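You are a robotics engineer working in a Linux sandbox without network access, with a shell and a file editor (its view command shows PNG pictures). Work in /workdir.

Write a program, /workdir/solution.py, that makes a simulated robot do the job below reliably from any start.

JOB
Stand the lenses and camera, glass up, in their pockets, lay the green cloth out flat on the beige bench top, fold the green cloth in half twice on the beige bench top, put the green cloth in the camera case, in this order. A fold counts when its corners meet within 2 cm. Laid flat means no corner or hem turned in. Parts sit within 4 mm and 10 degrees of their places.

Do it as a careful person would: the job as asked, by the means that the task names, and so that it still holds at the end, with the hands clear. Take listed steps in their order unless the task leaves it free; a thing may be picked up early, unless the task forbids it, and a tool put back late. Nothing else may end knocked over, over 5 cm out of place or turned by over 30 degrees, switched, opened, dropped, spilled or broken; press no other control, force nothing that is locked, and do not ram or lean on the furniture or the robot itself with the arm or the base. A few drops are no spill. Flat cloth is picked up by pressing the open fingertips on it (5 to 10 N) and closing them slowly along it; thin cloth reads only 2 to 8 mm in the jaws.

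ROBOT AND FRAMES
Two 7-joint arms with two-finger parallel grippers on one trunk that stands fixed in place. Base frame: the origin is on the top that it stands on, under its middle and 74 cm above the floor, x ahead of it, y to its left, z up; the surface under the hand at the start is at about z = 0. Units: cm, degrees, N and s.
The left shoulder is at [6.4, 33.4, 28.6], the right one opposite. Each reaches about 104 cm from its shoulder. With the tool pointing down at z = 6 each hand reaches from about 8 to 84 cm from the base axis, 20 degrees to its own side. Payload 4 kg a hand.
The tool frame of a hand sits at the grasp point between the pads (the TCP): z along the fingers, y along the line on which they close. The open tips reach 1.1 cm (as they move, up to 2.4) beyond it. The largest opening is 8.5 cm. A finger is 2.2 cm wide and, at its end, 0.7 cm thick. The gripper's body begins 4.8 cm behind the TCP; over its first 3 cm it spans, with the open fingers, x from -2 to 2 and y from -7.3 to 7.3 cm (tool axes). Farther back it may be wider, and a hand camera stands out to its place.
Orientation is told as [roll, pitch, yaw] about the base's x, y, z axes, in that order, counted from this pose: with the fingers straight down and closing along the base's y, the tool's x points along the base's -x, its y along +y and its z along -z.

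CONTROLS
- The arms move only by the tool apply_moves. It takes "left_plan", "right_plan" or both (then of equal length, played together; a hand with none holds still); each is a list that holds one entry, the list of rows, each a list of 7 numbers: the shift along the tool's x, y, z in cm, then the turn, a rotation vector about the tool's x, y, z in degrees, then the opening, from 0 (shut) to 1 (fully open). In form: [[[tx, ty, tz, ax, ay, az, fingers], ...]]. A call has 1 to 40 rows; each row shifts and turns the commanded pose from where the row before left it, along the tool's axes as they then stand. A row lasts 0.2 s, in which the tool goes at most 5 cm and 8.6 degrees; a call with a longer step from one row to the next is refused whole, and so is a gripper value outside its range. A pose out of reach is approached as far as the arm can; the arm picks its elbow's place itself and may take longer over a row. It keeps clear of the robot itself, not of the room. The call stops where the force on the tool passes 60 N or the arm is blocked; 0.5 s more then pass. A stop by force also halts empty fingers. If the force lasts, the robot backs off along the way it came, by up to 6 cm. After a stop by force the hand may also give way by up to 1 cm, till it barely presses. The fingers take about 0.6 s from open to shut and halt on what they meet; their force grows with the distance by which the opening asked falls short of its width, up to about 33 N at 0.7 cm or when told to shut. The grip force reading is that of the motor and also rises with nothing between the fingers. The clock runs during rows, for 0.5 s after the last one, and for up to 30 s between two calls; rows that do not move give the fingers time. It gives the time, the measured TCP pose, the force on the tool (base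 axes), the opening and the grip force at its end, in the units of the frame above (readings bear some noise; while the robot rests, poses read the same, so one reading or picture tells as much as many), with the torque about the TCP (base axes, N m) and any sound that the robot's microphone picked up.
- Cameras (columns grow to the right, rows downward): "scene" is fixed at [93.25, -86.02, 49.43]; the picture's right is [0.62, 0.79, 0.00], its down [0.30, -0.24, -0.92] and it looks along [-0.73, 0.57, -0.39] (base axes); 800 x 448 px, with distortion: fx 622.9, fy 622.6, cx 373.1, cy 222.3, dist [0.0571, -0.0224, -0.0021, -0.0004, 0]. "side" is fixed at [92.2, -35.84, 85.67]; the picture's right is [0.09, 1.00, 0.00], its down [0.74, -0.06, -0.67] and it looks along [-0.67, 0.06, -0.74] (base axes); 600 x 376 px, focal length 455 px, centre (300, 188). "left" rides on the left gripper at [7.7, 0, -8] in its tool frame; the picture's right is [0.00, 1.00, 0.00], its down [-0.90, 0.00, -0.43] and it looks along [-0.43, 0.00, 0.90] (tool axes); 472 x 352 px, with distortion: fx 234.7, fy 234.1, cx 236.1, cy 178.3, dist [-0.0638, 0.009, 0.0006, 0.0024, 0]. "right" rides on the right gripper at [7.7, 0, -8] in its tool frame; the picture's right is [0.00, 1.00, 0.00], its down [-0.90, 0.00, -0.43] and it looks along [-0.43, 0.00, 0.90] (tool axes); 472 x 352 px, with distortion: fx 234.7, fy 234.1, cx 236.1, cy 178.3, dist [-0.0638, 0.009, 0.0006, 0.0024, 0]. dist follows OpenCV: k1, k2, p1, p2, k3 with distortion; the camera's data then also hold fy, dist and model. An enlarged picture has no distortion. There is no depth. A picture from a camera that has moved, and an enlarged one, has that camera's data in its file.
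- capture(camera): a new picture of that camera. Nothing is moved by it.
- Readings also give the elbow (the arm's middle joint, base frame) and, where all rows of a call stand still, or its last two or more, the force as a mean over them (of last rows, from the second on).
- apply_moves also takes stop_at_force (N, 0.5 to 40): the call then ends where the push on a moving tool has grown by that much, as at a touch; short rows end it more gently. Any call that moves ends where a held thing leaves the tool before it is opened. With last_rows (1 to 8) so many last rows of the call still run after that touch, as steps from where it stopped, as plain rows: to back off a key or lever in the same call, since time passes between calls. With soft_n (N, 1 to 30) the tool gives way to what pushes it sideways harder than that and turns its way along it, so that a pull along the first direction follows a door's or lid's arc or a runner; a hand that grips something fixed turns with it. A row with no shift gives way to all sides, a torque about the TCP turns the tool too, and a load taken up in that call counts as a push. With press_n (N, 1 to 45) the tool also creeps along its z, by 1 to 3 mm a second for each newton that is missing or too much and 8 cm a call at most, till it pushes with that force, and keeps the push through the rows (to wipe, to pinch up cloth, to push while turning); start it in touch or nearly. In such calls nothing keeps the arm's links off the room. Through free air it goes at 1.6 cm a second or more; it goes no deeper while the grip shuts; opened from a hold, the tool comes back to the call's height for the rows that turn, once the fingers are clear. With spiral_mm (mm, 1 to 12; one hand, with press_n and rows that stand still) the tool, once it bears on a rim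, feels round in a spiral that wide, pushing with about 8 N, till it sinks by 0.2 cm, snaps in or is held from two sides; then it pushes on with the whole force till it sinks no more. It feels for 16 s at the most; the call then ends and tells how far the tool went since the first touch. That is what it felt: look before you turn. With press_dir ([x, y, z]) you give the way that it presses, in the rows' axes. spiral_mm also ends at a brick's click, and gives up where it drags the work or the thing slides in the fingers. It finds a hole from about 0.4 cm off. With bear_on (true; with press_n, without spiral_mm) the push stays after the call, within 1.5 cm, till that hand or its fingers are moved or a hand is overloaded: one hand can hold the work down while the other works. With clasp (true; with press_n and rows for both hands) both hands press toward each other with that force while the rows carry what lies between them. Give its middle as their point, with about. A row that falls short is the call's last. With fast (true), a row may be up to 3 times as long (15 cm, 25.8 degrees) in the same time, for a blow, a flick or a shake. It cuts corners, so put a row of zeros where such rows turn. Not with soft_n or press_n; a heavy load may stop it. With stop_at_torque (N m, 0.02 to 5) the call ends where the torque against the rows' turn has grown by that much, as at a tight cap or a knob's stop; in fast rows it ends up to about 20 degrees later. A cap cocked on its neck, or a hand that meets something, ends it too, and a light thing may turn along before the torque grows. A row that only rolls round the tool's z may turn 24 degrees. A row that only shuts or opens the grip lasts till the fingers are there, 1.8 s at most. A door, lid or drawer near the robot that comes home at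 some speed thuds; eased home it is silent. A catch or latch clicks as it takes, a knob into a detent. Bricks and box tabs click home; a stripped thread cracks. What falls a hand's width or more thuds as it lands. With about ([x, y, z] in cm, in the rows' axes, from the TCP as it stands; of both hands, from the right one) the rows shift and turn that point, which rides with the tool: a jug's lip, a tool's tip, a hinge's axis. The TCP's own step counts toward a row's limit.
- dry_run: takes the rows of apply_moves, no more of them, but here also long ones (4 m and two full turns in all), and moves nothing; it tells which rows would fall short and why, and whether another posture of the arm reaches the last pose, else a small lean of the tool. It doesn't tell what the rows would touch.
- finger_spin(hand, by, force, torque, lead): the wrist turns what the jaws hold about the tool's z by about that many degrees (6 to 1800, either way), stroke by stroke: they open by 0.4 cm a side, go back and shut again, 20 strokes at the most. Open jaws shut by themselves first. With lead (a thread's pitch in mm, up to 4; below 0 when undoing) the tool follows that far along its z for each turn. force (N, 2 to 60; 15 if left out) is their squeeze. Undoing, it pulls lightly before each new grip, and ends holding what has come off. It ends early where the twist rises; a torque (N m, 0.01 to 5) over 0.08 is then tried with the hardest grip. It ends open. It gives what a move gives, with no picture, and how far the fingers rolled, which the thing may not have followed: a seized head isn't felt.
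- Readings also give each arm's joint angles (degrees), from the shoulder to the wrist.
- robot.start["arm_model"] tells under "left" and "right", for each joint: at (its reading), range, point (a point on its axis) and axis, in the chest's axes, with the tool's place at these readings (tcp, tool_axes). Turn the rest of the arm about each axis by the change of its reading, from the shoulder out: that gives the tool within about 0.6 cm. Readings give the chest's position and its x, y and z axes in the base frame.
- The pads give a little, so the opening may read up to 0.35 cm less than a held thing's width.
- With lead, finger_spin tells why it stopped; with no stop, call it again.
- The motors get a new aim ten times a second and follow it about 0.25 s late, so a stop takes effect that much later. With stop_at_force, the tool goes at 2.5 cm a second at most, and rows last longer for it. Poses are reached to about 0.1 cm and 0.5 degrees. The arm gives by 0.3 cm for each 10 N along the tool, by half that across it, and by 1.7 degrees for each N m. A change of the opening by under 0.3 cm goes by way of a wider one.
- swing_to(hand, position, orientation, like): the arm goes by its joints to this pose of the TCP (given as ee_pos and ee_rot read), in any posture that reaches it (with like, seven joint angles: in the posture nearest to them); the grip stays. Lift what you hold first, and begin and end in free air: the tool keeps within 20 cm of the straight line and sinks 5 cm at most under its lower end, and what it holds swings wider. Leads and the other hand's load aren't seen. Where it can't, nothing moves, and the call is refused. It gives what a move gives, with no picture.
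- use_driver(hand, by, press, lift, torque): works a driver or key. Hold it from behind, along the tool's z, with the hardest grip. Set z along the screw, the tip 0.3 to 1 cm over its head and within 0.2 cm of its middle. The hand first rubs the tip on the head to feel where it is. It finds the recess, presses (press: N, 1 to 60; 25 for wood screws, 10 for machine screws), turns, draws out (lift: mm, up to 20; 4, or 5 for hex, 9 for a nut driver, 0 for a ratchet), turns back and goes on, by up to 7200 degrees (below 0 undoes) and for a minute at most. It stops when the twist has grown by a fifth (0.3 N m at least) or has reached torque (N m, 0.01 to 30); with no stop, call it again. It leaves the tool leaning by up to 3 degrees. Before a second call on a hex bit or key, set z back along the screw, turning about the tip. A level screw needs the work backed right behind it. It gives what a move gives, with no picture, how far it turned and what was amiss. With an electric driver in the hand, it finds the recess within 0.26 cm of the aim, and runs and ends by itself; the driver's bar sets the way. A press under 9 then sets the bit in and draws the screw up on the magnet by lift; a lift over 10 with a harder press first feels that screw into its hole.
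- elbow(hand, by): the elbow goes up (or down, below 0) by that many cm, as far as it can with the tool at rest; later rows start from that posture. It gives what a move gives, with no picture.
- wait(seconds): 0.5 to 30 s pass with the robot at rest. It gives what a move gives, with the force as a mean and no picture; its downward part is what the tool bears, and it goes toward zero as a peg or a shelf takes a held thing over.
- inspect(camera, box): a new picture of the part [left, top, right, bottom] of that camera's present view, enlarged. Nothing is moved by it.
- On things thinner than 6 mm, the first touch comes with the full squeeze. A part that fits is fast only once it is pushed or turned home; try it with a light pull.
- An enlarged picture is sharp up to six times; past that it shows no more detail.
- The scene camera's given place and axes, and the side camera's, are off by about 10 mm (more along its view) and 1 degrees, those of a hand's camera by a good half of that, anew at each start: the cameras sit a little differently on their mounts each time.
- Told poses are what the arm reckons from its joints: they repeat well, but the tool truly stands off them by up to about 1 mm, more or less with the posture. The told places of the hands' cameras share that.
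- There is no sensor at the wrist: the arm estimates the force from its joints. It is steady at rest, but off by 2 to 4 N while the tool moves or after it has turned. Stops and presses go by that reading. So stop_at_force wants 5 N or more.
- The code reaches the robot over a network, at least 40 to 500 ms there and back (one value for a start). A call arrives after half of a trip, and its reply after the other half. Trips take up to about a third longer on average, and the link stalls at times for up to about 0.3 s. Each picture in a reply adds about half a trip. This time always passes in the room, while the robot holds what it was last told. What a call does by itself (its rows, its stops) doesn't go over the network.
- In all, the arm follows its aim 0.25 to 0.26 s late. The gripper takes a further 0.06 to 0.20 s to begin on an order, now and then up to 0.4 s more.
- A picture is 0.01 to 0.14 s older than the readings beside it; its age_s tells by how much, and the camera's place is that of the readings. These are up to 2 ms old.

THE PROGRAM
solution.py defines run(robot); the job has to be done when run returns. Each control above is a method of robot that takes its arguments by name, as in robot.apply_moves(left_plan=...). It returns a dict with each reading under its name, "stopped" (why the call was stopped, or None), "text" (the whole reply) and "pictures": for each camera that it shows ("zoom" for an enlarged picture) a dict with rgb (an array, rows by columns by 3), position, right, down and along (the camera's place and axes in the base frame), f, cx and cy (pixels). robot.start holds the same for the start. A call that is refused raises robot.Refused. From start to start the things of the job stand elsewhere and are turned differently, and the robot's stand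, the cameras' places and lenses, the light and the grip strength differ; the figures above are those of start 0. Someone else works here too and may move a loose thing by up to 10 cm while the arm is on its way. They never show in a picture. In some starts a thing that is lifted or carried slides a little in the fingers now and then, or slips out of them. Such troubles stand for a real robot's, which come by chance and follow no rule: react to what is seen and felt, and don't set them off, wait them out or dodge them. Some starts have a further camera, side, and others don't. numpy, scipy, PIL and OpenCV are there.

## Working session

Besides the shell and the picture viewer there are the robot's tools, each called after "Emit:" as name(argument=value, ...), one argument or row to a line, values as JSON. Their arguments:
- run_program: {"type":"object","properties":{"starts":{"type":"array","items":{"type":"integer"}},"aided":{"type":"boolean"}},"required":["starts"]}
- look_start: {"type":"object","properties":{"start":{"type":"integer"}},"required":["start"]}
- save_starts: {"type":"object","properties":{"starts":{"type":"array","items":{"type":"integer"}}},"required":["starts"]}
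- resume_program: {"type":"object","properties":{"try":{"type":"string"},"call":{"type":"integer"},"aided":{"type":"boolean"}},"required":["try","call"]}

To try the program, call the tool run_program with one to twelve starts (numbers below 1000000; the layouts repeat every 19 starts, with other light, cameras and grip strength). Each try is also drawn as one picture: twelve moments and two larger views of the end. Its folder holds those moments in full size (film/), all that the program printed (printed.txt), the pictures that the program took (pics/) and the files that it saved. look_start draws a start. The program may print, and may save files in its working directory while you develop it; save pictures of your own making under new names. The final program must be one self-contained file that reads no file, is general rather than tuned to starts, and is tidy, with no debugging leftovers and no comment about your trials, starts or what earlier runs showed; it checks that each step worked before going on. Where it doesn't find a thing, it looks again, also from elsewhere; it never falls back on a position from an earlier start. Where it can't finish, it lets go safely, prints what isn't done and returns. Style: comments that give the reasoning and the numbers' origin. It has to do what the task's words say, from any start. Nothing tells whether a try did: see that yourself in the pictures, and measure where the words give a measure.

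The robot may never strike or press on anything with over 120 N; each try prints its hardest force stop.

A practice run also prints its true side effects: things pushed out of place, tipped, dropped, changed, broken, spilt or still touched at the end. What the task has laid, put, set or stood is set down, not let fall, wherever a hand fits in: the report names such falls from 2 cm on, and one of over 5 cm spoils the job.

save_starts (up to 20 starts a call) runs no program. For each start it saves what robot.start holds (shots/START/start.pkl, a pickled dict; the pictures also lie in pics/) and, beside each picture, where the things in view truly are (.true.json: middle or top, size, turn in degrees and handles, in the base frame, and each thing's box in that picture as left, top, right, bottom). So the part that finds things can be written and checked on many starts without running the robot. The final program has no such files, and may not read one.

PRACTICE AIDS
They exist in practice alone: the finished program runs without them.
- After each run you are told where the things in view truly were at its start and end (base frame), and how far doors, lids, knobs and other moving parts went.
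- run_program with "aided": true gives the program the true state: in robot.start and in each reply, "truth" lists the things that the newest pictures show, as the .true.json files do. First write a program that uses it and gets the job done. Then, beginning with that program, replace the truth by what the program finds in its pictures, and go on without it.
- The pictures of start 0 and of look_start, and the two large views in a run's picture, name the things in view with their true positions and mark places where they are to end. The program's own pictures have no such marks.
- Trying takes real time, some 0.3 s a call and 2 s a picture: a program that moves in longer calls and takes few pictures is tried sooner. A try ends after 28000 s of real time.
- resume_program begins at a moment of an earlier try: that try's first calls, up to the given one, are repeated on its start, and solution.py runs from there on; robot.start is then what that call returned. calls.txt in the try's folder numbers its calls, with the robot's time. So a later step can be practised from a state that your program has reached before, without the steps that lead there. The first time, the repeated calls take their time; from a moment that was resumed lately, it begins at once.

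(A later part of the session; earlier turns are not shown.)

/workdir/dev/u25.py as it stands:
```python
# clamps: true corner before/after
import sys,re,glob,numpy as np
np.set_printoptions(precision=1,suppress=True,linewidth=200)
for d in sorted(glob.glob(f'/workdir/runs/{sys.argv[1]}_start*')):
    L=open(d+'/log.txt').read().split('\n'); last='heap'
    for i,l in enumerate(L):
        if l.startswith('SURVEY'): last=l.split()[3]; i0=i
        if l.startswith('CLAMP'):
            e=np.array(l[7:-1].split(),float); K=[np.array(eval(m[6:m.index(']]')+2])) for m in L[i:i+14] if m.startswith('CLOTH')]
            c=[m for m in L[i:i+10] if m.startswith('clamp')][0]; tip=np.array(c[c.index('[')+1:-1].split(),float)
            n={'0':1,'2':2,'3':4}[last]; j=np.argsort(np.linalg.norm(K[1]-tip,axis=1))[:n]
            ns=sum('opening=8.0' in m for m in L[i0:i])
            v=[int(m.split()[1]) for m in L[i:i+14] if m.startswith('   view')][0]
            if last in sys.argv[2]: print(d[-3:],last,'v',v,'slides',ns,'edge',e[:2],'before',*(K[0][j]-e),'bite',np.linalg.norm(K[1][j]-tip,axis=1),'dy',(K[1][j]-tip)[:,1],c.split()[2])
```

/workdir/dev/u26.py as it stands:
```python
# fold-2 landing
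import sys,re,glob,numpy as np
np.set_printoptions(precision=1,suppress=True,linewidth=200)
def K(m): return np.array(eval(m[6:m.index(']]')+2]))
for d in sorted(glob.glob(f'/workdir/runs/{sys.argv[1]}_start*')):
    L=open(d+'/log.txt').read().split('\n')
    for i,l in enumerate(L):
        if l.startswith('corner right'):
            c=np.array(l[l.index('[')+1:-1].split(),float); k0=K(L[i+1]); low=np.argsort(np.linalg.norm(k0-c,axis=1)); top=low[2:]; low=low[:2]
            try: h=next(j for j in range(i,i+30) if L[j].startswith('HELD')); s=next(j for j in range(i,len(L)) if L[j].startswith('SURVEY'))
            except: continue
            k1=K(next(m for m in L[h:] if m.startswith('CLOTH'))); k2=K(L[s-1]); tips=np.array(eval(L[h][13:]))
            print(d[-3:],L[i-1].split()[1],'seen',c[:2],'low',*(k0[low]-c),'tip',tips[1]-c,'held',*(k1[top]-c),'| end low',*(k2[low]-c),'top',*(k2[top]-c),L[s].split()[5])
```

View /workdir/dev/m.png

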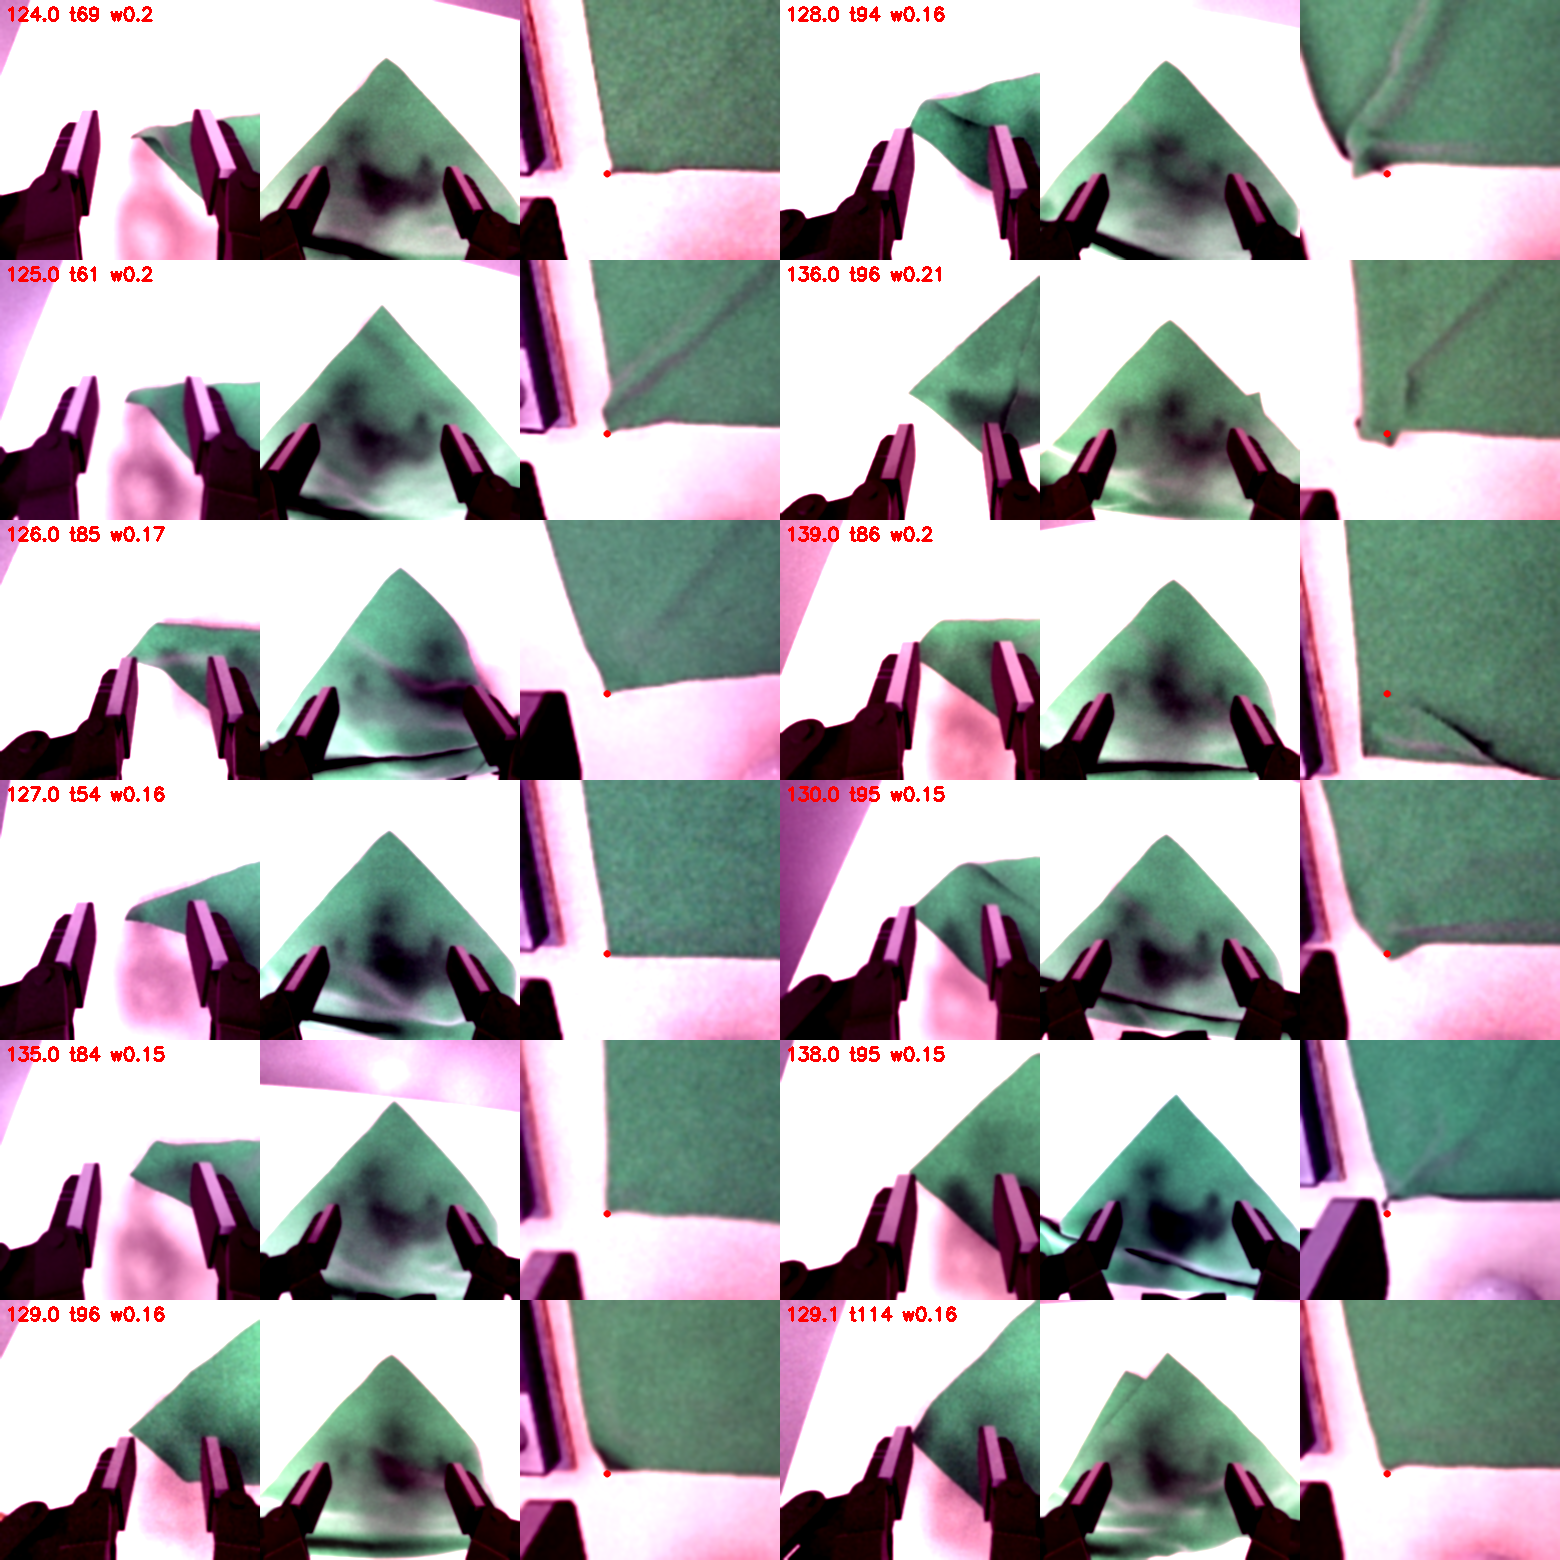

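```bash
cd /workdir/dev && python3 u25.py 022 2; python3 u25.py 022 3; python3 u26.py 022; grep -n -B8 -A14 '^BELOW' ../runs/023_start126/log.txt | cut -c1-260 | head -26; grep -h SURVEY ../runs/023_start*/log.txt | grep -E 'shake|lay_|turn' | awk '$8>1000' | cut -c1-120 | sort -k4,4
```

```text
112 2 v 29 slides 1 edge [ 57.2 -36.3] before [ 3.5 -0.  -1.3] [ 3.3 -0.2 -1.2] bite [2.5 2.8] dy [0.6 0.2] 0.18
113 2 v 30 slides 1 edge [ 57.2 -29.5] before [ 2.4  0.1 -1.9] [ 3.1 -0.4 -1.3] bite [2.1 2.6] dy [ 0.2 -0.3] 0.19
114 2 v 29 slides 1 edge [ 57.6 -36.8] before [ 2.9  0.  -2. ] [ 3.4 -0.3 -1.3] bite [2.4 2.8] dy [-0.  -0.3] 0.2
115 2 v 35 slides 1 edge [ 57.4 -37. ] before [ 2.   0.2 -2.8] [ 2.9  0.1 -1.7] bite [2.2 2.6] dy [0.2 0.2] 0.18
116 2 v 33 slides 1 edge [ 57.4 -36.9] before [ 1.8 -0.1 -2.8] [ 2.2 -0.  -2. ] bite [0.4 2.6] dy [-0. -0.] 0.2
118 2 v 32 slides 1 edge [ 57.6 -37. ] before [ 2.7 -0.  -1.7] [ 3.2  0.1 -1.3] bite [2.4 2.8] dy [-0.  -0.1] 0.2
121 2 v 29 slides 1 edge [ 57.2 -29.5] before [ 2.7  0.  -2.2] [ 2.9 -0.4 -1.4] bite [2.3 2.7] dy [-0.3 -0.5] 0.19
122 2 v 33 slides 1 edge [ 57.2 -29.5] before [ 2.8  0.1 -2.5] [ 3.4 -0.3 -1.5] bite [2.6 3. ] dy [-0.1 -0.5] 0.21
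112 3 v 39 slides 1 edge [ 57.2 -40.9] before [ 3.4 -0.  -0.3] [ 3.2 -0.   0.6] [2.8 1.1 0.6] [3.  1.  0.5] bite [2.3 2.4 2.5 2.5] dy [-0.2 -0.3  1.1  1.2] 0.33
113 3 v 40 slides 1 edge [ 57.2 -34.5] before [ 2.8  0.2 -0.1] [3.1 0.1 0. ] [ 3.7 -0.2 -0.8] [ 3.5 -0.  -0.7] bite [2.3 2.7 2.8 3. ] dy [ 0.2  0.1 -0.3 -0. ] 0.3
114 3 v 39 slides 1 edge [ 57.6 -40.8] before [ 3.2  0.2 -0.2] [ 3.5 -0.  -1.5] [ 3.3 -0.1 -0.2] [3.3 0.1 0.1] bite [2.4 2.4 2.5 2.7] dy [ 0.2 -0.  -0.   0.1] 0.29
115 3 v 45 slides 1 edge [ 57.4 -41.2] before [ 2.2 -0.7 -0.6] [2.9 0.3 0.2] [1.8 2.1 0. ] [1.8 2.3 0.1] bite [1.7 2.  2.5 2.9] dy [-0.7  0.4  2.2  2.4] 0.3
118 3 v 42 slides 1 edge [ 57.6 -41. ] before [2.8 0.1 0.3] [ 3.4  0.6 -0.3] [ 3.3 -0.3 -0.9] [3.1 0.2 0.5] bite [2.2 2.6 2.6 2.7] dy [ 0.1  0.6 -0.3  0.3] 0.32
121 3 v 39 slides 1 edge [ 57.2 -35.8] before [ 3.3  0.  -0.5] [ 3.2 -0.2 -0.3] [ 3.8 -0.1 -1.2] [ 3.4 -0.1 -1. ] bite [2.8 2.8 2.8 2.9] dy [-0.  -0.2 -0.1 -0.1] 0.32
122 3 v 43 slides 1 edge [ 57.2 -36.6] before [ 3.3 -0.1 -0.8] [ 3.2  0.6 -0.6] [ 3.7 -0.1 -1.1] [ 3.3  0.3 -0.5] bite [2.7 2.8 2.9 3. ] dy [-0.2  0.6 -0.2  0.3] 0.32
112 32 seen [ 54.9 -44.3] low [-0.3 -0.3  0.7] [-0.7 -0.1  1.4] tip [-2.4  2.7  1.7] held [-1.   1.9  3.7] [-1.2  1.6  3.9] | end low [-0.3 -0.3  0.5] [-0.7 -0.1  1.3] top [0.1 0.9 1.1] [-0.   1.   1.2] 1.5
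113 33 seen [ 55.1 -34.7] low [0.1 0.  0.1] [0.1 0.3 0.2] tip [-2.7  2.5  1.7] held [-1.7  1.7  3.3] [-1.8  1.2  3.8] | end low [0.1 0.  0.1] [0.2 0.2 0.2] top [-0.3  1.   0.3] [-0.2  0.7  0.3] 1.1
114 32 seen [ 56.  -42.4] low [0.  0.2 0.1] [-0.7  0.7  1.3] tip [-2.6  2.5  1.7] held [-1.8  1.4  3.7] [-1.7  1.2  4. ] | end low [0.1 0.2 0.1] [-0.2  0.5  0.9] top [-0.2  0.8  0.9] [-0.1  0.7  1. ] 1.0
115 38 seen [ 55.7 -41. ] low [-0.7 -0.6  1.2] [-1.6 -1.2  0.1] tip [-2.6  2.4  1.7] held [-1.4  1.6  3.8] [-1.7  1.5  3.5] | end low [-0.6 -0.8  1. ] [-1.7 -1.2  0.1] top [0.1 1.3 0.5] [0.  1.1 0.4] 3.1
116 36 seen [ 56.1 -45. ] low [-0.8 -0.5  1.4] [-2.2 -1.1  1. ] tip [-2.4  2.7  1.6] held [-2.2  2.3  1.9] [-1.4  1.6  3.7] | end low [-0.6 -0.8  1.4] [-2.1 -1.4  0.8] top [-1.2  1.5  0.3] [-0.2  1.   1.5] 3.1
118 35 seen [ 54.9 -43.5] low [-0.1 -0.2  0.3] [0.4 0.8 1.1] tip [-2.5  2.6  1.6] held [-1.6  1.4  3.6] [-1.6  1.3  3.9] | end low [-0.1 -0.2  0.1] [0.4 0.4 0.5] top [-0.4  0.6  0.9] [-0.1  0.5  1.1] 1.2
121 32 seen [ 55.4 -36.3] low [0.1 0.1 0.1] [-0.3  0.4  0.2] tip [-2.5  2.5  1.6] held [-1.7  1.3  3.6] [-1.7  1.3  3.8] | end low [0.2 0.1 0.1] [-0.1  0.4  0.2] top [-0.2  0.6  0.3] [-0.4  0.6  0.4] 0.8
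122 36 seen [ 55.  -36.9] low [0.2 0.1 0.1] [-0.2  0.4  0.2] tip [-2.3  2.6  1.6] held [-1.4  1.3  3.7] [-1.5  1.   4.1] | end low [ 0.2 -0.   0.1] [-0.1  0.3  0.2] top [0.2 0.9 0.3] [0.2 0.7 0.3] 0.9
281-   #201 501s/1253 apply l [ 61.33 -20.09  39.14] F[-1. -6. -1.] w0.20 g38 el[29. 14. 59.] r [ 61.96 -34.54  39.37] F[1. 3. 1.] w0.20 g19 el[ 30. -41.  62.] 
282-   #202 510s/1298 apply l [ 45.17 -20.49  10.32] F[-2. -5.  0.] w0.20 g38 el[30.  9. 54.] r [ 46.09 -34.55   9.87] F[ 2.  2. -0.] w0.20 g19 el[ 36. -41.  57.] 
283-   view 62 left #203
284-corner left [ 55.45 -19.65   0.  ]
285-CLOTH [[54.7, -35.9, 0.6], [54.0, -36.2, 0.9], [45.9, -34.9, 10.1], [45.6, -34.6, 9.5]] 10.1 0.28 
286-   view 63 right #204
287-corner right [ 54.21 -36.04   0.  ]
288-CLOTH [[54.7, -35.9, 0.6], [54.0, -36.2, 0.9], [45.9, -34.9, 10.1], [45.6, -34.6, 9.5]] 10.1 0.28 
289:BELOW [ 53.44 -22.02   0.  ] [ 51.77 -34.5    0.  ]
290-   #205 514s/1318 apply l [ 53.51 -21.58   4.18] F[-1. -6.  0.] w0.20 g38 el[35.  7. 44.] r [ 52.7  -35.6    3.58] F[ 2.  4. -0.] w0.20 g20 el[ 41. -42.  49.] 
291-HELD quarter [[53.36, -22.07, 1.83], [51.8, -34.56, 1.61]]
292-   view 64 right #206
293-CLOTH [[54.6, -36.2, 0.6], [54.0, -36.5, 0.9], [52.5, -35.9, 3.8], [52.3, -35.6, 3.2]] 3.8 0.26 
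294-   #207 517s/1335 apply l [ 56.51 -21.6   10.24] F[ 0. -4.  0.] w2.48 g0 el[36.  8. 45.] r [ 55.   -38.66  10.35] F[2. 0. 1.] w2.51 g0 el[ 38. -42.  54.] 
295-   #208 521s/1343 apply l [40.07 15.09 29.93] F[ 1. -1. -0.] w8.51 g0 el[13. 29. 70.] 
296-   #209 527s/1348 apply r [ 40.25 -28.33  20.13] F[-1. -2.  1.] w8.51 g0 el[  8. -34.  71.] 
297-   view 65 right #210
298-CLOTH [[55.7, -36.5, 0.6], [55.0, -36.6, 0.9], [56.9, -36.0, 0.8], [56.7, -35.8, 0.6]] 1.5 0.26 
299-SURVEY quarter -> 0 miss 2.0 area 325 gaps [0.11 0.12 1.5  0.51] sides [17.87 18.35 19.42 15.33] wav 1.39 [[45.1, -14.6], [39.3, -31.5], [56.5, -37.9], [59.8, -18.8]]
300-take {'right': Pinch(spot=array([ 48.99, -19.79,   0.  ]), way=np.float64(344.4996580642535), opening=3.2, at_edge=False, drop=0.0, route=())} 1.1737124664919167 [(array([ 0., -0.,  0.]), -105.50034193574653)]
301-   #211 532s/1355 apply r [ 48.98 -19.87   7.32] F[ 0. -0.  2.] w3.17 g0 el[ 34. -37.  60.] 
302-   #212 534s/1357 elbow r [ 48.97 -19.87   7.34] F[ 0. -0.  1.] w3.17 g0 el[ 31. -31.  62.] 
303-   view 66 right #213
--
444-   #310 812s/2643 apply l [ 61.35 -20.02  39.13] F[-1. -4.  0.] w0.17 g38 el[30. 15. 58.] r [ 61.88 -34.41  39.37] F[0. 1. 1.] w0.20 g38 el[ 31. -40.  62.] 
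445-   #311 821s/2702 apply l [ 45.09 -20.65  10.43] F[-1. -4.  0.] w0.17 g38 el[32. 11. 53.] r [ 46.14 -34.5    9.93] F[ 1.  2. -2.] w0.20 g38 el[ 37. -38.  56.] 
SURVEY lay_again -> 0 miss 46.8 area 1140 gaps [0.46 0.15 0.28 0.11] sides [34.54 33.19 35.27 33.06] wav 1.14 [[22.5, -1
SURVEY lay_again -> 0 miss 48.9 area 1227 gaps [0.57 0.61 0.34 0.17] sides [34.18 35.74 35.73 34.23] wav 0.45 [[18.6, -2
SURVEY lay_again -> 0 miss 49.4 area 1203 gaps [0.34 0.84 2.2  0.44] sides [34.23 36.19 33.76 35.29] wav 1.40 [[21.7, -2
SURVEY lay_again -> 0 miss 49.6 area 1255 gaps [1.13 0.64 0.19 0.35] sides [35.28 36.38 35.8  36.04] wav 1.36 [[18.2, -2
SURVEY shake_out -> 0 miss 44.3 area 1055 gaps [0.04 0.24 0.18 0.37] sides [31.02 35.42 30.07 34.04] wav 0.77 [[20.8, -1
SURVEY shake_out -> 0 miss 44.3 area 1088 gaps [1.16 0.47 1.66 0.27] sides [33.16 36.09 30.76 35.14] wav 1.52 [[17.1, -2
SURVEY shake_out -> 0 miss 45.2 area 1065 gaps [0.44 0.85 0.2  0.19] sides [36.14 30.56 35.16 29.72] wav 0.49 [[21.6, -2
SURVEY shake_out -> 0 miss 46.4 area 1152 gaps [0.31 0.59 0.19 0.14] sides [35.4  34.71 35.25 32.62] wav 2.22 [[21.3, -2
SURVEY shake_out -> 0 miss 48.3 area 1188 gaps [1.45 0.23 0.15 0.7 ] sides [32.28 35.73 35.3  35.49] wav 1.06 [[19.0, -2
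SURVEY shake_out -> 0 miss 48.4 area 1204 gaps [0.41 0.38 0.06 0.58] sides [31.09 35.59 35.61 34.37] wav 1.43 [[20.5, -2
SURVEY shake_out -> 0 miss 48.4 area 1226 gaps [1.39 1.04 0.28 0.33] sides [34.46 35.7  35.48 34.94] wav 1.13 [[18.4, -2
SURVEY shake_out -> 0 miss 48.5 area 1176 gaps [0.46 0.49 0.12 0.21] sides [31.82 35.73 35.46 32.66] wav 1.02 [[20.1, -1
SURVEY shake_out -> 0 miss 48.6 area 1213 gaps [0.19 0.38 0.14 0.2 ] sides [34.19 35.58 35.21 33.12] wav 0.61 [[18.6, -2
SURVEY shake_out -> 0 miss 48.7 area 1164 gaps [0.46 0.73 0.49 0.47] sides [31.04 35.78 35.79 34.53] wav 0.94 [[19.4, -2
SURVEY shake_out -> 0 miss 49.2 area 1244 gaps [2.94 0.5  0.75 0.42] sides [35.41 35.36 35.77 35.18] wav 2.12 [[19.7, -1
SURVEY shake_out -> 0 miss 49.6 area 1206 gaps [0.42 0.35 0.13 0.2 ] sides [34.05 35.97 35.76 34.33] wav 1.20 [[19.8, -2
SURVEY shake_out -> 0 miss 49.9 area 1236 gaps [1.68 0.47 0.61 0.34] sides [35.49 35.3  35.63 33.24] wav 1.67 [[21.1, -2
SURVEY turn -> 0 miss 43.9 area 1063 gaps [0.13 0.41 0.18 0.19] sides [32.87 31.14 35.28 30.77] wav 0.74 [[21.0, -22.7],
SURVEY turn -> 0 miss 44.4 area 1059 gaps [0.18 1.59 0.53 1.69] sides [33.74 33.58 35.17 30.54] wav 1.72 [[21.2, -29.5],
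SURVEY lay_again -> 1 miss 48.6 area 1234 gaps [0.61 0.81 0.95 0.17] sides [35.03 35.81 35.24 35.64] wav 0.95 [[18.7, -1
SURVEY lay_again -> 1 miss 48.8 area 1243 gaps [0.11 0.4  0.31 0.93] sides [35.49 35.69 35.26 34.92] wav 0.69 [[20.3, -2
SURVEY lay_again -> 1 miss 49.4 area 1235 gaps [1.12 0.86 0.53 0.32] sides [34.47 35.84 35.49 35.68] wav 1.03 [[19.5, -2
SURVEY lay_again -> 1 miss 49.4 area 1245 gaps [0.32 0.08 0.98 0.52] sides [34.79 35.35 35.64 35.87] wav 0.62 [[19.6, -2
SURVEY lay_again -> 1 miss 49.5 area 1251 gaps [0.67 0.68 0.3  0.6 ] sides [34.93 36.08 35.76 35.81] wav 1.20 [[20.6, -2
SURVEY lay_again -> 1 miss 49.7 area 1243 gaps [0.28 0.22 0.87 0.57] sides [34.75 35.57 35.93 35.4 ] wav 0.77 [[20.5, -2
SURVEY lay_again -> 1 miss 49.7 area 1259 gaps [0.67 0.17 0.42 0.52] sides [35.63 35.25 35.69 35.75] wav 0.57 [[21.5, -1
SURVEY lay_again -> 1 miss 50.1 area 1226 gaps [0.1  0.44 0.05 0.65] sides [34.71 35.04 35.03 34.64] wav 0.67 [[20.5, -2
SURVEY lay_again -> 1 miss 50.1 area 1254 gaps [0.47 0.26 0.29 0.95] sides [35.06 35.31 35.95 35.85] wav 0.67 [[19.4, -2
SURVEY lay_again -> 1 miss 50.2 area 1254 gaps [0.46 0.57 0.37 0.09] sides [35.26 35.74 35.21 35.63] wav 0.74 [[21.0, -1
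SURVEY lay_again -> 1 miss 50.3 area 1254 gaps [0.4  0.71 0.19 0.53] sides [35.26 35.61 35.52 35.46] wav 0.65 [[19.6, -2
SURVEY shake_out -> 1 miss 49.1 area 1244 gaps [0.18 0.19 0.3  0.38] sides [34.79 35.41 34.9  35.69] wav 0.44 [[17.6, -1
SURVEY shake_out -> 1 miss 49.2 area 1237 gaps [0.32 0.96 0.27 0.24] sides [34.41 36.06 35.13 35.78] wav 0.96 [[16.3, -1
SURVEY shake_out -> 1 miss 49.2 area 1248 gaps [0.07 0.11 0.43 0.19] sides [35.09 34.93 35.31 34.78] wav 0.57 [[19.0, -2
SURVEY shake_out -> 1 miss 49.3 area 1238 gaps [0.83 0.42 0.27 0.19] sides [35.12 34.97 35.17 34.67] wav 0.57 [[18.3, -2
SURVEY shake_out -> 1 miss 49.4 area 1249 gaps [1.08 0.38 0.06 0.19] sides [35.5  35.69 35.25 34.48] wav 0.78 [[20.2, -2
SURVEY shake_out -> 1 miss 49.6 area 1261 gaps [0.13 0.65 0.1  0.15] sides [35.51 35.77 34.91 35.65] wav 0.47 [[18.7, -2
SURVEY shake_out -> 1 miss 49.8 area 1257 gaps [0.55 0.54 0.07 0.18] sides [35.61 36.18 35.42 35.59] wav 1.11 [[19.3, -2
SURVEY shake_out -> 1 miss 50.1 area 1246 gaps [0.28 0.51 0.12 0.26] sides [34.78 35.56 35.2  35.69] wav 0.91 [[20.5, -2
SURVEY turn -> 1 miss 48.8 area 1235 gaps [0.26 0.29 0.84 0.29] sides [35.1  34.64 35.82 34.95] wav 0.98 [[17.8, -22.7],
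SURVEY turn -> 1 miss 49.6 area 1249 gaps [0.21 0.4  0.44 0.16] sides [34.83 35.13 35.82 35.62] wav 0.71 [[18.6, -29.4],
SURVEY turn -> 1 miss 49.9 area 1238 gaps [0.27 0.18 0.44 0.02] sides [35.21 34.39 34.95 35.35] wav 1.00 [[19.8, -28.3],
```

```bash
cd /workdir && sed -n 1,431p src/a_rig.py
```

```text
import collections
import contextlib
import functools
import itertools

import cv2
import numpy as np
from scipy import ndimage
from scipy.spatial.transform import Rotation

HANDS = ("left", "right")
SIDE = {"left": 1.0, "right": -1.0}
OTHER = {"left": "right", "right": "left"}
UP = np.array([0.0, 0.0, 1.0])
DOWN = np.diag([-1.0, 1.0, -1.0])  # the tool's axes at roll = pitch = yaw = 0


class Trouble(Exception):
    """A step did not work; whoever catches it looks again and retries."""


def attempt(step, times=2):
    """Runs a step, and again if it meets trouble. Tells whether it got through."""
    for _ in range(times):
        try:
            step()
            return True
        except Trouble as trouble:
            print(f"Trouble: {trouble}.")
    return False


# ---------------------------------------------------------------- geometry

def unit(v):
    v = np.asarray(v, float)
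    return v / np.maximum(np.linalg.norm(v, axis=-1, keepdims=True), 1e-9)


def length(v):
    return np.linalg.norm(v, axis=-1)


def at_height(p, z):
    return np.array([p[0], p[1], z], float)


def heading(degrees):
    return np.array([np.cos(np.radians(degrees)), np.sin(np.radians(degrees)), 0.0])


def bearing(v):
    return float(np.degrees(np.arctan2(v[1], v[0])))


def wrap(degrees):
    return (degrees + 180.0) % 360.0 - 180.0


def turn(axis, degrees):
    return cv2.Rodrigues(unit(axis) * np.radians(degrees))[0]


def turn_between(a, b):
    """Rotation vector (degrees, in a's axes) that takes the axes a to the axes b."""
    return Rotation.from_matrix(a.T @ b).as_rotvec(degrees=True)


def tool_axes(yaw, lean=0.0, toward=0.0):
    """Fingers down at that yaw, then leant so that they point toward a bearing."""
    return turn(heading(toward - 90), lean) @ turn(UP, yaw) @ DOWN


def lean_and_yaw(axes):
    """Undoes tool_axes: the lean as a rotation vector, and the yaw, in degrees."""
    lean = unit(np.cross(-UP, axes[:, 2])) * np.degrees(np.arccos(np.clip(-axes[2, 2], -1, 1)))
    return lean, bearing(-(turn(lean, -length(lean)) @ axes)[:, 0])


# ---------------------------------------------------------------- the arms

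# From arm_model: shoulder to elbow, elbow to wrist, wrist to TCP.
UPPER_ARM, FOREARM, WRIST = 42.1, 31.4, 30.95


def shoulder(hand):
    return np.array([6.0, 33.0 * SIDE[hand], 28.6])


def posture(hand, p, axes):
    """Joint angles for a tool pose with the elbow straight up, or None if out of reach."""
    d = p - WRIST * axes[:, 2] - shoulder(hand)
    cos_elbow = (d @ d - UPPER_ARM ** 2 - FOREARM ** 2) / (2 * UPPER_ARM * FOREARM)
    if abs(cos_elbow) > 1:
        return None
    elbow = np.arccos(cos_elbow)
    swing = np.arctan2(d[1], d[0])
    lift = np.arctan2(np.hypot(d[0], d[1]), d[2]) - np.arctan2(
        FOREARM * np.sin(elbow), UPPER_ARM + FOREARM * cos_elbow)
    ca, sa, cb, sb = np.cos(swing), np.sin(swing), np.cos(lift + elbow), np.sin(lift + elbow)
    m = np.array([[ca * cb, sa * cb, -sb], [-sa, ca, 0], [ca * sb, sa * sb, cb]]) @ axes
    s = SIDE[hand]
    return np.degrees([-s * swing, lift, 0.0, elbow, s * np.arctan2(m[1, 2], m[0, 2]),
                       np.arccos(np.clip(m[2, 2], -1, 1)), s * np.arctan2(-m[2, 1], m[2, 0])])


def easy_yaw(hand, p):
    """The yaw that leaves the last joint in the middle of its range."""
    return bearing(np.asarray(p, float) - shoulder(hand)) + 180.0


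def strain(hand, p, axes, bent_back=False):
    """Under 1 the pose is comfortable. Beyond, a joint nears its end, and the arm answers
    that by throwing its elbow out, as far as the walls behind and beside the bench. The wrist is
    bent_back if the tool got there by tipping outward in the arm's own plane."""
    q = posture(hand, p, axes)
    if q is None:
        return 9.0
    if bent_back:
        q[4:] = 0, 61, 0  # as good as mid-range
    # Two arms' radii and the camera on the wrist want 19 cm from the other arm's column.
    gap = min(length((at - shoulder(OTHER[hand]))[:2]) for at in (p - WRIST * axes[:, 2],
                                                                  p - WRIST / 2 * axes[:, 2]))
    return max(abs(q[0]) / 95, (45 - q[1]) / 50, abs(q[3] - 80) / 58, abs(q[4]) / 110,
               abs(q[5] - 61) / 49, abs(q[6]) / 122, 1 + (19 - gap) / 20)


def unwound(hand, p, axes):
    """lean_and_yaw, with the yaw counted on from the one that is easiest on the last joint."""
    lean, yaw = lean_and_yaw(axes)
    middle = easy_yaw(hand, p - WRIST * axes[:, 2])
    return lean, middle + wrap(yaw - middle)


def between(hand, start, end, shares):
    """Poses on the straight way between two, turning the way round the last joint allows."""
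    leans, yaws = zip(unwound(hand, *start[:2]), unwound(hand, *end[:2]))
    poses = []
    for share in shares:
        lean = leans[0] + share * (leans[1] - leans[0])
        yaw = yaws[0] + share * (yaws[1] - yaws[0])
        poses.append((start[0] + share * (end[0] - start[0]),
                      turn(lean, length(lean)) @ turn(UP, yaw) @ DOWN))
    return poses


def tip_reach(opening):
    """How far the tips stand beyond the TCP: they swing on 5.7 cm links, from 1.1 to 2.4 cm."""
    return np.sqrt(5.7 ** 2 - (opening / 2 - 0.55) ** 2) - 3.27


def easy_pose(hand, tip, wanted, toward=None):
    """The pose with the shut fingertips at tip, leant from the wanted axes as little as
    comfortable reach allows: toward that bearing or back, else in the arm's own plane."""
    if toward is None:
        toward = bearing(tip - shoulder(hand))
    best = None
    for lean in np.arange(-55, 56, 2.5):
        axes = turn(heading(toward - 90), lean) @ wanted
        p = tip - tip_reach(0) * axes[:, 2]
        cost = max(strain(hand, p, axes), 0.92) + abs(lean) / 400
        if best is None or cost < best[0]:
            best = cost, p, axes
    return best[1:]


@functools.lru_cache(None)
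def hand_skin(opening):
    """Points on the pads, the fingers' backs and the balls of hand_balls, in the tool's axes."""
    middles, radii = hand_balls(np.zeros(3), np.eye(3), opening)
    spokes = unit(np.array(list(np.ndindex(3, 3, 3))) - 1)
    fingers = [(x * wide, s * (opening / 2 + out), tip_reach(opening) - back - more)
               for wide, out, back in ((1.1, 0, 0), (1.1, 0.75, 0), (0.8, 1.5, 0.8))
               for x in (-1, 0, 1) for s in (-1, 1) for more in (0, 1.5, 3)]
    return np.vstack([fingers, *(middles[:, None] + radii[:, None, None] * spokes)])


def hand_balls(p, axes, opening):
    """Middles and radii of balls that cover the hand behind its pads: links, knuckles, camera,
    the two boxes on the wrist, the body and the wrist joint."""
    balls = np.array([ball for s in (-1, 1) for ball in (
        (0, s * (opening / 2 + 1.3), tip_reach(opening) - 5.4, 1.9), (0, s * 5.2, -7.0, 2.1),
        (6.5, s * 3.0, -15.0, 2.3))] + [
        (8.2, 0, -9.3, 2.3), (-4.8, 0, -11.0, 2.2), (0, 0, -10.0, 4.0), (0, 0, -16.0, 4.3),
        (0, 0, -23.0, 4.5), (0, 0, -WRIST, 6.0)])
    return p + balls[:, :3] @ axes.T, balls[:, 3]


def arm_balls(hand, p, axes, opening):
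    """hand_balls and more of them along the arm. The robot keeps its links' axes 11 cm apart."""
    middles, radii = hand_balls(p, axes, opening)
    q = posture(hand, p, axes)
    if q is None:
        return middles, radii
    elbow = shoulder(hand) + UPPER_ARM * turn(heading(90 - SIDE[hand] * q[0]), q[1]) @ UP
    links = np.vstack([np.linspace(shoulder(hand), elbow, 10), np.linspace(elbow, middles[-1], 7)])
    return np.vstack([middles, links]), np.r_[radii, np.full(len(links), 5.5)]


def clearance(balls, others):
    return (length(balls[0][:, None] - others[0]) - balls[1][:, None] - others[1]).min()


# ---------------------------------------------------------------- pictures

# A hand camera's place, and its right, down and along as columns, in the tool's axes.
CAMERA_PLACE = np.array([7.7, 0.0, -8.0])
CAMERA_AXES = turn([0, 1, 0], -25.45) @ turn(UP, 90)


class View:
    """A hand camera's picture. mount is that camera's error (shift in cm, turn in degrees, both
    in its own axes); all its views share the array, so calibrating corrects the older ones too."""

    def __init__(self, picture, mount, tool, opening):
        self.tool, self.opening = tool, opening
        self.rgb = np.ascontiguousarray(picture["rgb"])
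        # For ratios of brightness; the 12 drowns the grain in the dark.
        self.smooth = cv2.GaussianBlur(self.rgb.astype(np.float32), (0, 0), 0.7) + 12
        self.mount = mount
        # Counted from the told pose of the tool, so that its error cancels when the tool goes there.
        self.told_eye = tool[0] + tool[1] @ CAMERA_PLACE
        self.told_axes = tool[1] @ CAMERA_AXES
        self.focal = np.array([picture["f"], picture.get("fy", picture["f"])], float)
        self.centre = np.array([picture["cx"], picture["cy"]]) - 0.5  # to count from a pixel's middle
        self.dist = np.array(picture.get("dist", np.zeros(5)), float)
        self.size = np.array(self.rgb.shape[1::-1])

    @property
    def eye(self):
        return self.told_eye + self.told_axes @ self.mount[:3]

    @property
    def axes(self):
        return self.told_axes @ turn(self.mount[3:], length(self.mount[3:]))

    def pixels(self, points):
        local = (np.asarray(points, float) - self.eye) @ self.axes
        xy = local[..., :2] / np.maximum(local[..., 2:], 1e-3)
        if self.dist.any():
            k1, k2, p1, p2, _ = self.dist
            x, y = xy[..., 0], xy[..., 1]
            r = np.minimum(x * x + y * y, 2.5)  # the polynomial folds back outside the picture
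            gain = 1 + k1 * r + k2 * r * r
            xy = np.stack([x * gain + 2 * p1 * x * y + p2 * (r + 2 * x * x),
                           y * gain + 2 * p2 * x * y + p1 * (r + 2 * y * y)], axis=-1)
        return xy * self.focal + self.centre

    def rays(self, pixels):
        xy = (np.asarray(pixels, float).reshape(-1, 1, 2) - self.centre) / self.focal
        xy = cv2.undistortPoints(xy, np.eye(3), self.dist).reshape(-1, 2)
        return unit(np.c_[xy, np.ones(len(xy))] @ self.axes.T)

    def on_plane(self, pixels, z):
        rays = self.rays(pixels)
        return self.eye + rays * ((z - self.eye[2]) / rays[:, 2:])

    def inside(self, pixels):
        return np.all((pixels >= 0) & (pixels <= self.size - 1), axis=-1)

    def bench_colour(self):
        """The colour of the pale things in the picture, mostly bench; it tells the colour cast."""
        total = self.smooth.sum(axis=2)
        pale = (np.ptp(self.smooth, axis=2) < 0.085 * total) & (total > np.percentile(total, 60))
        return np.median(self.smooth[pale], axis=0) if pale.sum() > 500 else np.full(3, total.mean() / 2.5)

    def cover(self, bodies):
        """A mask of the pixels that these convex bodies, each given by points, cover."""
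        mask = np.zeros(self.rgb.shape[:2], np.uint8)
        for points in bodies:
            hull = cv2.convexHull(np.clip(self.pixels(points), -2e4, 2e4).round().astype(np.int32))
            cv2.fillConvexPoly(mask, hull, 1)
        return mask

    def fingers(self):
        """A mask of the hand's own pads and links, with 0.1 cm to spare."""
        p, axes = self.tool
        gap, tip = self.opening / 2, tip_reach(self.opening) - 0.28  # as the pads show in pictures
        return self.cover(p + box_points(middle, half) @ axes.T for s in (-1, 1) for middle, half in (
            ((0, s * (gap + 0.4), tip - 1.9), (1.2, 0.5, 2.0)),
            ((0, s * (gap + 1.1), tip - 2.6), (0.9, 0.6, 2.2)),
            ((0, s * (gap + 1.6), tip - 6.2), (2.0, 1.8, 2.4))))

    def pad_outline(self):
        """Points and tangents on the three edges of each pad that stand against the background."""
        p, axes = self.tool
        gap, tip = self.opening / 2, tip_reach(self.opening) - 0.28
        edges = np.array([[(1.1, gap + 0.55, tip), (1.1, gap + 0.15, tip)],
                          [(0.55, gap - 0.04, tip), (-0.65, gap - 0.04, tip)],
                          [(-1.1, gap + 0.03, tip - 0.9), (-1.1, gap + 0.03, tip - 3.0)]])
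        points = [np.linspace(a, b, 10) for s in (-1, 1) for a, b in edges * (1, s, 1)]
        tangents = [-s * unit(b - a) for s in (-1, 1) for a, b in edges * (1, s, 1)]
        return p + np.vstack(points) @ axes.T, np.repeat(tangents, 10, axis=0) @ axes.T


# ---------------------------------------------------------------- the robot

FULL_OPENING = 8.5
ROW_SECONDS = 0.2


class Rig:
    """Moves in the base frame and pictures, on top of the robot's own calls."""

    def __init__(self, robot):
        self.robot = robot
        self.state = dict(robot.start)
        self.opening = {hand: min(self.width(hand), FULL_OPENING) for hand in HANDS}
        self.mount = {hand: np.zeros(6) for hand in HANDS}
        self.first_view = {hand: View(robot.start["pictures"][hand], self.mount[hand],
                                      self.pose(hand), self.width(hand)) for hand in HANDS}

    def call(self, name, **arguments):
        try:
            reply = getattr(self.robot, name)(**arguments)
        except self.robot.Refused as refusal:
            raise Trouble(f"{name} was refused: {refusal}") from None
        self.state.update(reply)
        return reply

    def pose(self, hand):
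        told = Rotation.from_euler("xyz", self.state[hand + "_ee_rot"], degrees=True)
        return np.array(self.state[hand + "_ee_pos"], float), told.as_matrix() @ DOWN

    def width(self, hand):
        return float(self.state[hand + "_width"])

    def squeeze(self, hand):
        return float(self.state[hand + "_gripper_force"])

    def force(self, hand):
        return np.array(self.state[hand + "_force"], float)

    def move(self, paths, speed=20.0, rest=0, **options):
        """Takes each hand named in paths through its list of (position, axes) or (position, axes,
        opening in cm), the hands in step, at up to speed cm/s. Tells why it stopped, or None."""
        now = {hand: (*self.pose(hand), self.opening[hand]) for hand in paths}
        rows = {hand: [] for hand in paths}
        for goals in zip(*paths.values()):
            goals = {hand: (*goal, now[hand][2])[:3] for hand, goal in zip(paths, goals)}
            count = 1
            for hand, goal in goals.items():
                way = between(hand, now[hand], goal, np.linspace(0, 1, 5))
                degrees = 4 * max(length(turn_between(a[1], b[1])) for a, b in zip(way, way[1:]))
                count = max(count, degrees / 8.0,  # a row may turn 8.6 degrees
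                            length(goal[0] - now[hand][0]) / (speed * ROW_SECONDS),
                            abs(goal[2] - now[hand][2]) / (speed * ROW_SECONDS))
            count = int(np.ceil(count))
            shares = np.arange(1, count + 1) / count
            for hand, goal in goals.items():
                p, axes, opening = now[hand]
                for share, (next_p, next_axes) in zip(shares, between(hand, now[hand], goal, shares)):
                    fingers = np.clip((opening + share * (goal[2] - opening)) / FULL_OPENING, 0, 1)
                    row = [*(axes.T @ (next_p - p)), *turn_between(axes, next_axes), fingers]
                    rows[hand].append([float(value) for value in row])
                    p, axes = next_p, next_axes
                now[hand] = goal
        for hand in paths:
            rows[hand] += [[0.0] * 6 + rows[hand][-1][6:]] * rest
            self.opening[hand] = now[hand][2]
        for first in range(0, len(rows[hand]), 40):
            plans = {hand + "_plan": [rows[hand][first:first + 40]] for hand in paths}
            stopped = self.call("apply_moves", **plans, **options)["stopped"]
            if stopped:
                return stopped
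        return None

    def glide(self, paths, **options):
        """A move on which nothing should be met or lost."""
        stopped = self.move(paths, **options)
        if stopped:
            raise Trouble(stopped)
        for hand, path in paths.items():  # the robot holds an arm back from the other without a word
            p, axes = self.pose(hand)
            if length(p - path[-1][0]) > 1.0 or length(turn_between(axes, path[-1][1])) > 5:
                raise Trouble(f"the {hand} hand fell short of its aim")

    def swing(self, hand, p, axes):
        angles = Rotation.from_matrix(axes @ DOWN).as_euler("xyz", degrees=True)
        self.call("swing_to", hand=hand, position=p.tolist(), orientation=angles.tolist(),
                  like=posture(hand, p, axes).tolist())

    def raise_elbow(self, hand):
        """Rows let the elbow drift sideways, toward the walls; this puts it back on top."""
        q = posture(hand, *self.pose(hand))
        if q is not None:
            top = shoulder(hand)[2] + UPPER_ARM * np.cos(np.radians(q[1]))
            sag = top - self.state[hand + "_elbow"][2]
            if sag > 1.0:
                self.call("elbow", hand=hand, by=float(sag + 1.0))

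    def look(self, hand, points=None):
        """A picture from that hand: the whole, or enlarged on these points."""
        p, axes = self.pose(hand)
        if points is None:
            picture = self.call("capture", camera=hand)["pictures"][hand]
        else:
            # The camera rides on the tool, so its first picture tells where a point of the
            # tool's frame shows.
            first = self.first_view[hand]
            pixels = first.pixels((np.asarray(points) - p) @ axes @ first.tool[1].T + first.tool[0])
            half = np.clip((np.ptp(pixels, axis=0) / first.size).max(), 1 / 6, 1) * first.size / 2
            middle = np.clip((pixels.min(axis=0) + pixels.max(axis=0)) / 2, half, first.size - half)
            box = [int(round(v)) for v in (*(middle - half), *(middle + half))]
            picture = self.call("inspect", camera=hand, box=box)["pictures"]["zoom"]
        return View(picture, self.mount[hand], (p, axes), self.width(hand))


def viewpoint(hand, target, distance, slant=0.0, toward=0.0, twist=0.0):
    """A comfortable tool pose whose camera sees target from that distance, as nearly as may be
    along a line slanted toward a bearing and with the last joint twisted that far."""
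    best = None
    wanted = tool_axes(0, slant, toward)[:, 2]
    outward = heading(bearing(target - shoulder(hand)))
    for give in np.linspace(-0.9, 0.9, 13):
        sight = unit(wanted + give * outward)
        for less in (1.0, 0.7, 0.4, 0.0):
            axes = tool_axes(easy_yaw(hand, target - (distance + 20) * sight) + less * twist,
                             np.degrees(np.arccos(-sight[2])), bearing(sight))
            # The part of the picture above the fingers has its middle 18 degrees off the tool's z.
            axes = axes @ turn([0, 1, 0], 18)
            p = target - distance * sight - axes @ CAMERA_PLACE
            cost = 20 * max(strain(hand, p, axes) - 0.95, 0) + abs(give) + 0.5 * (1 - less)
            if best is None or cost < best[0]:
                best = cost, p, axes
    return best[1:]


def box_points(middle, half):
    signs = np.array([[x, y, z] for x in (-1, 1) for y in (-1, 1) for z in (-1, 1)])
    return np.asarray(middle) + signs * half
```

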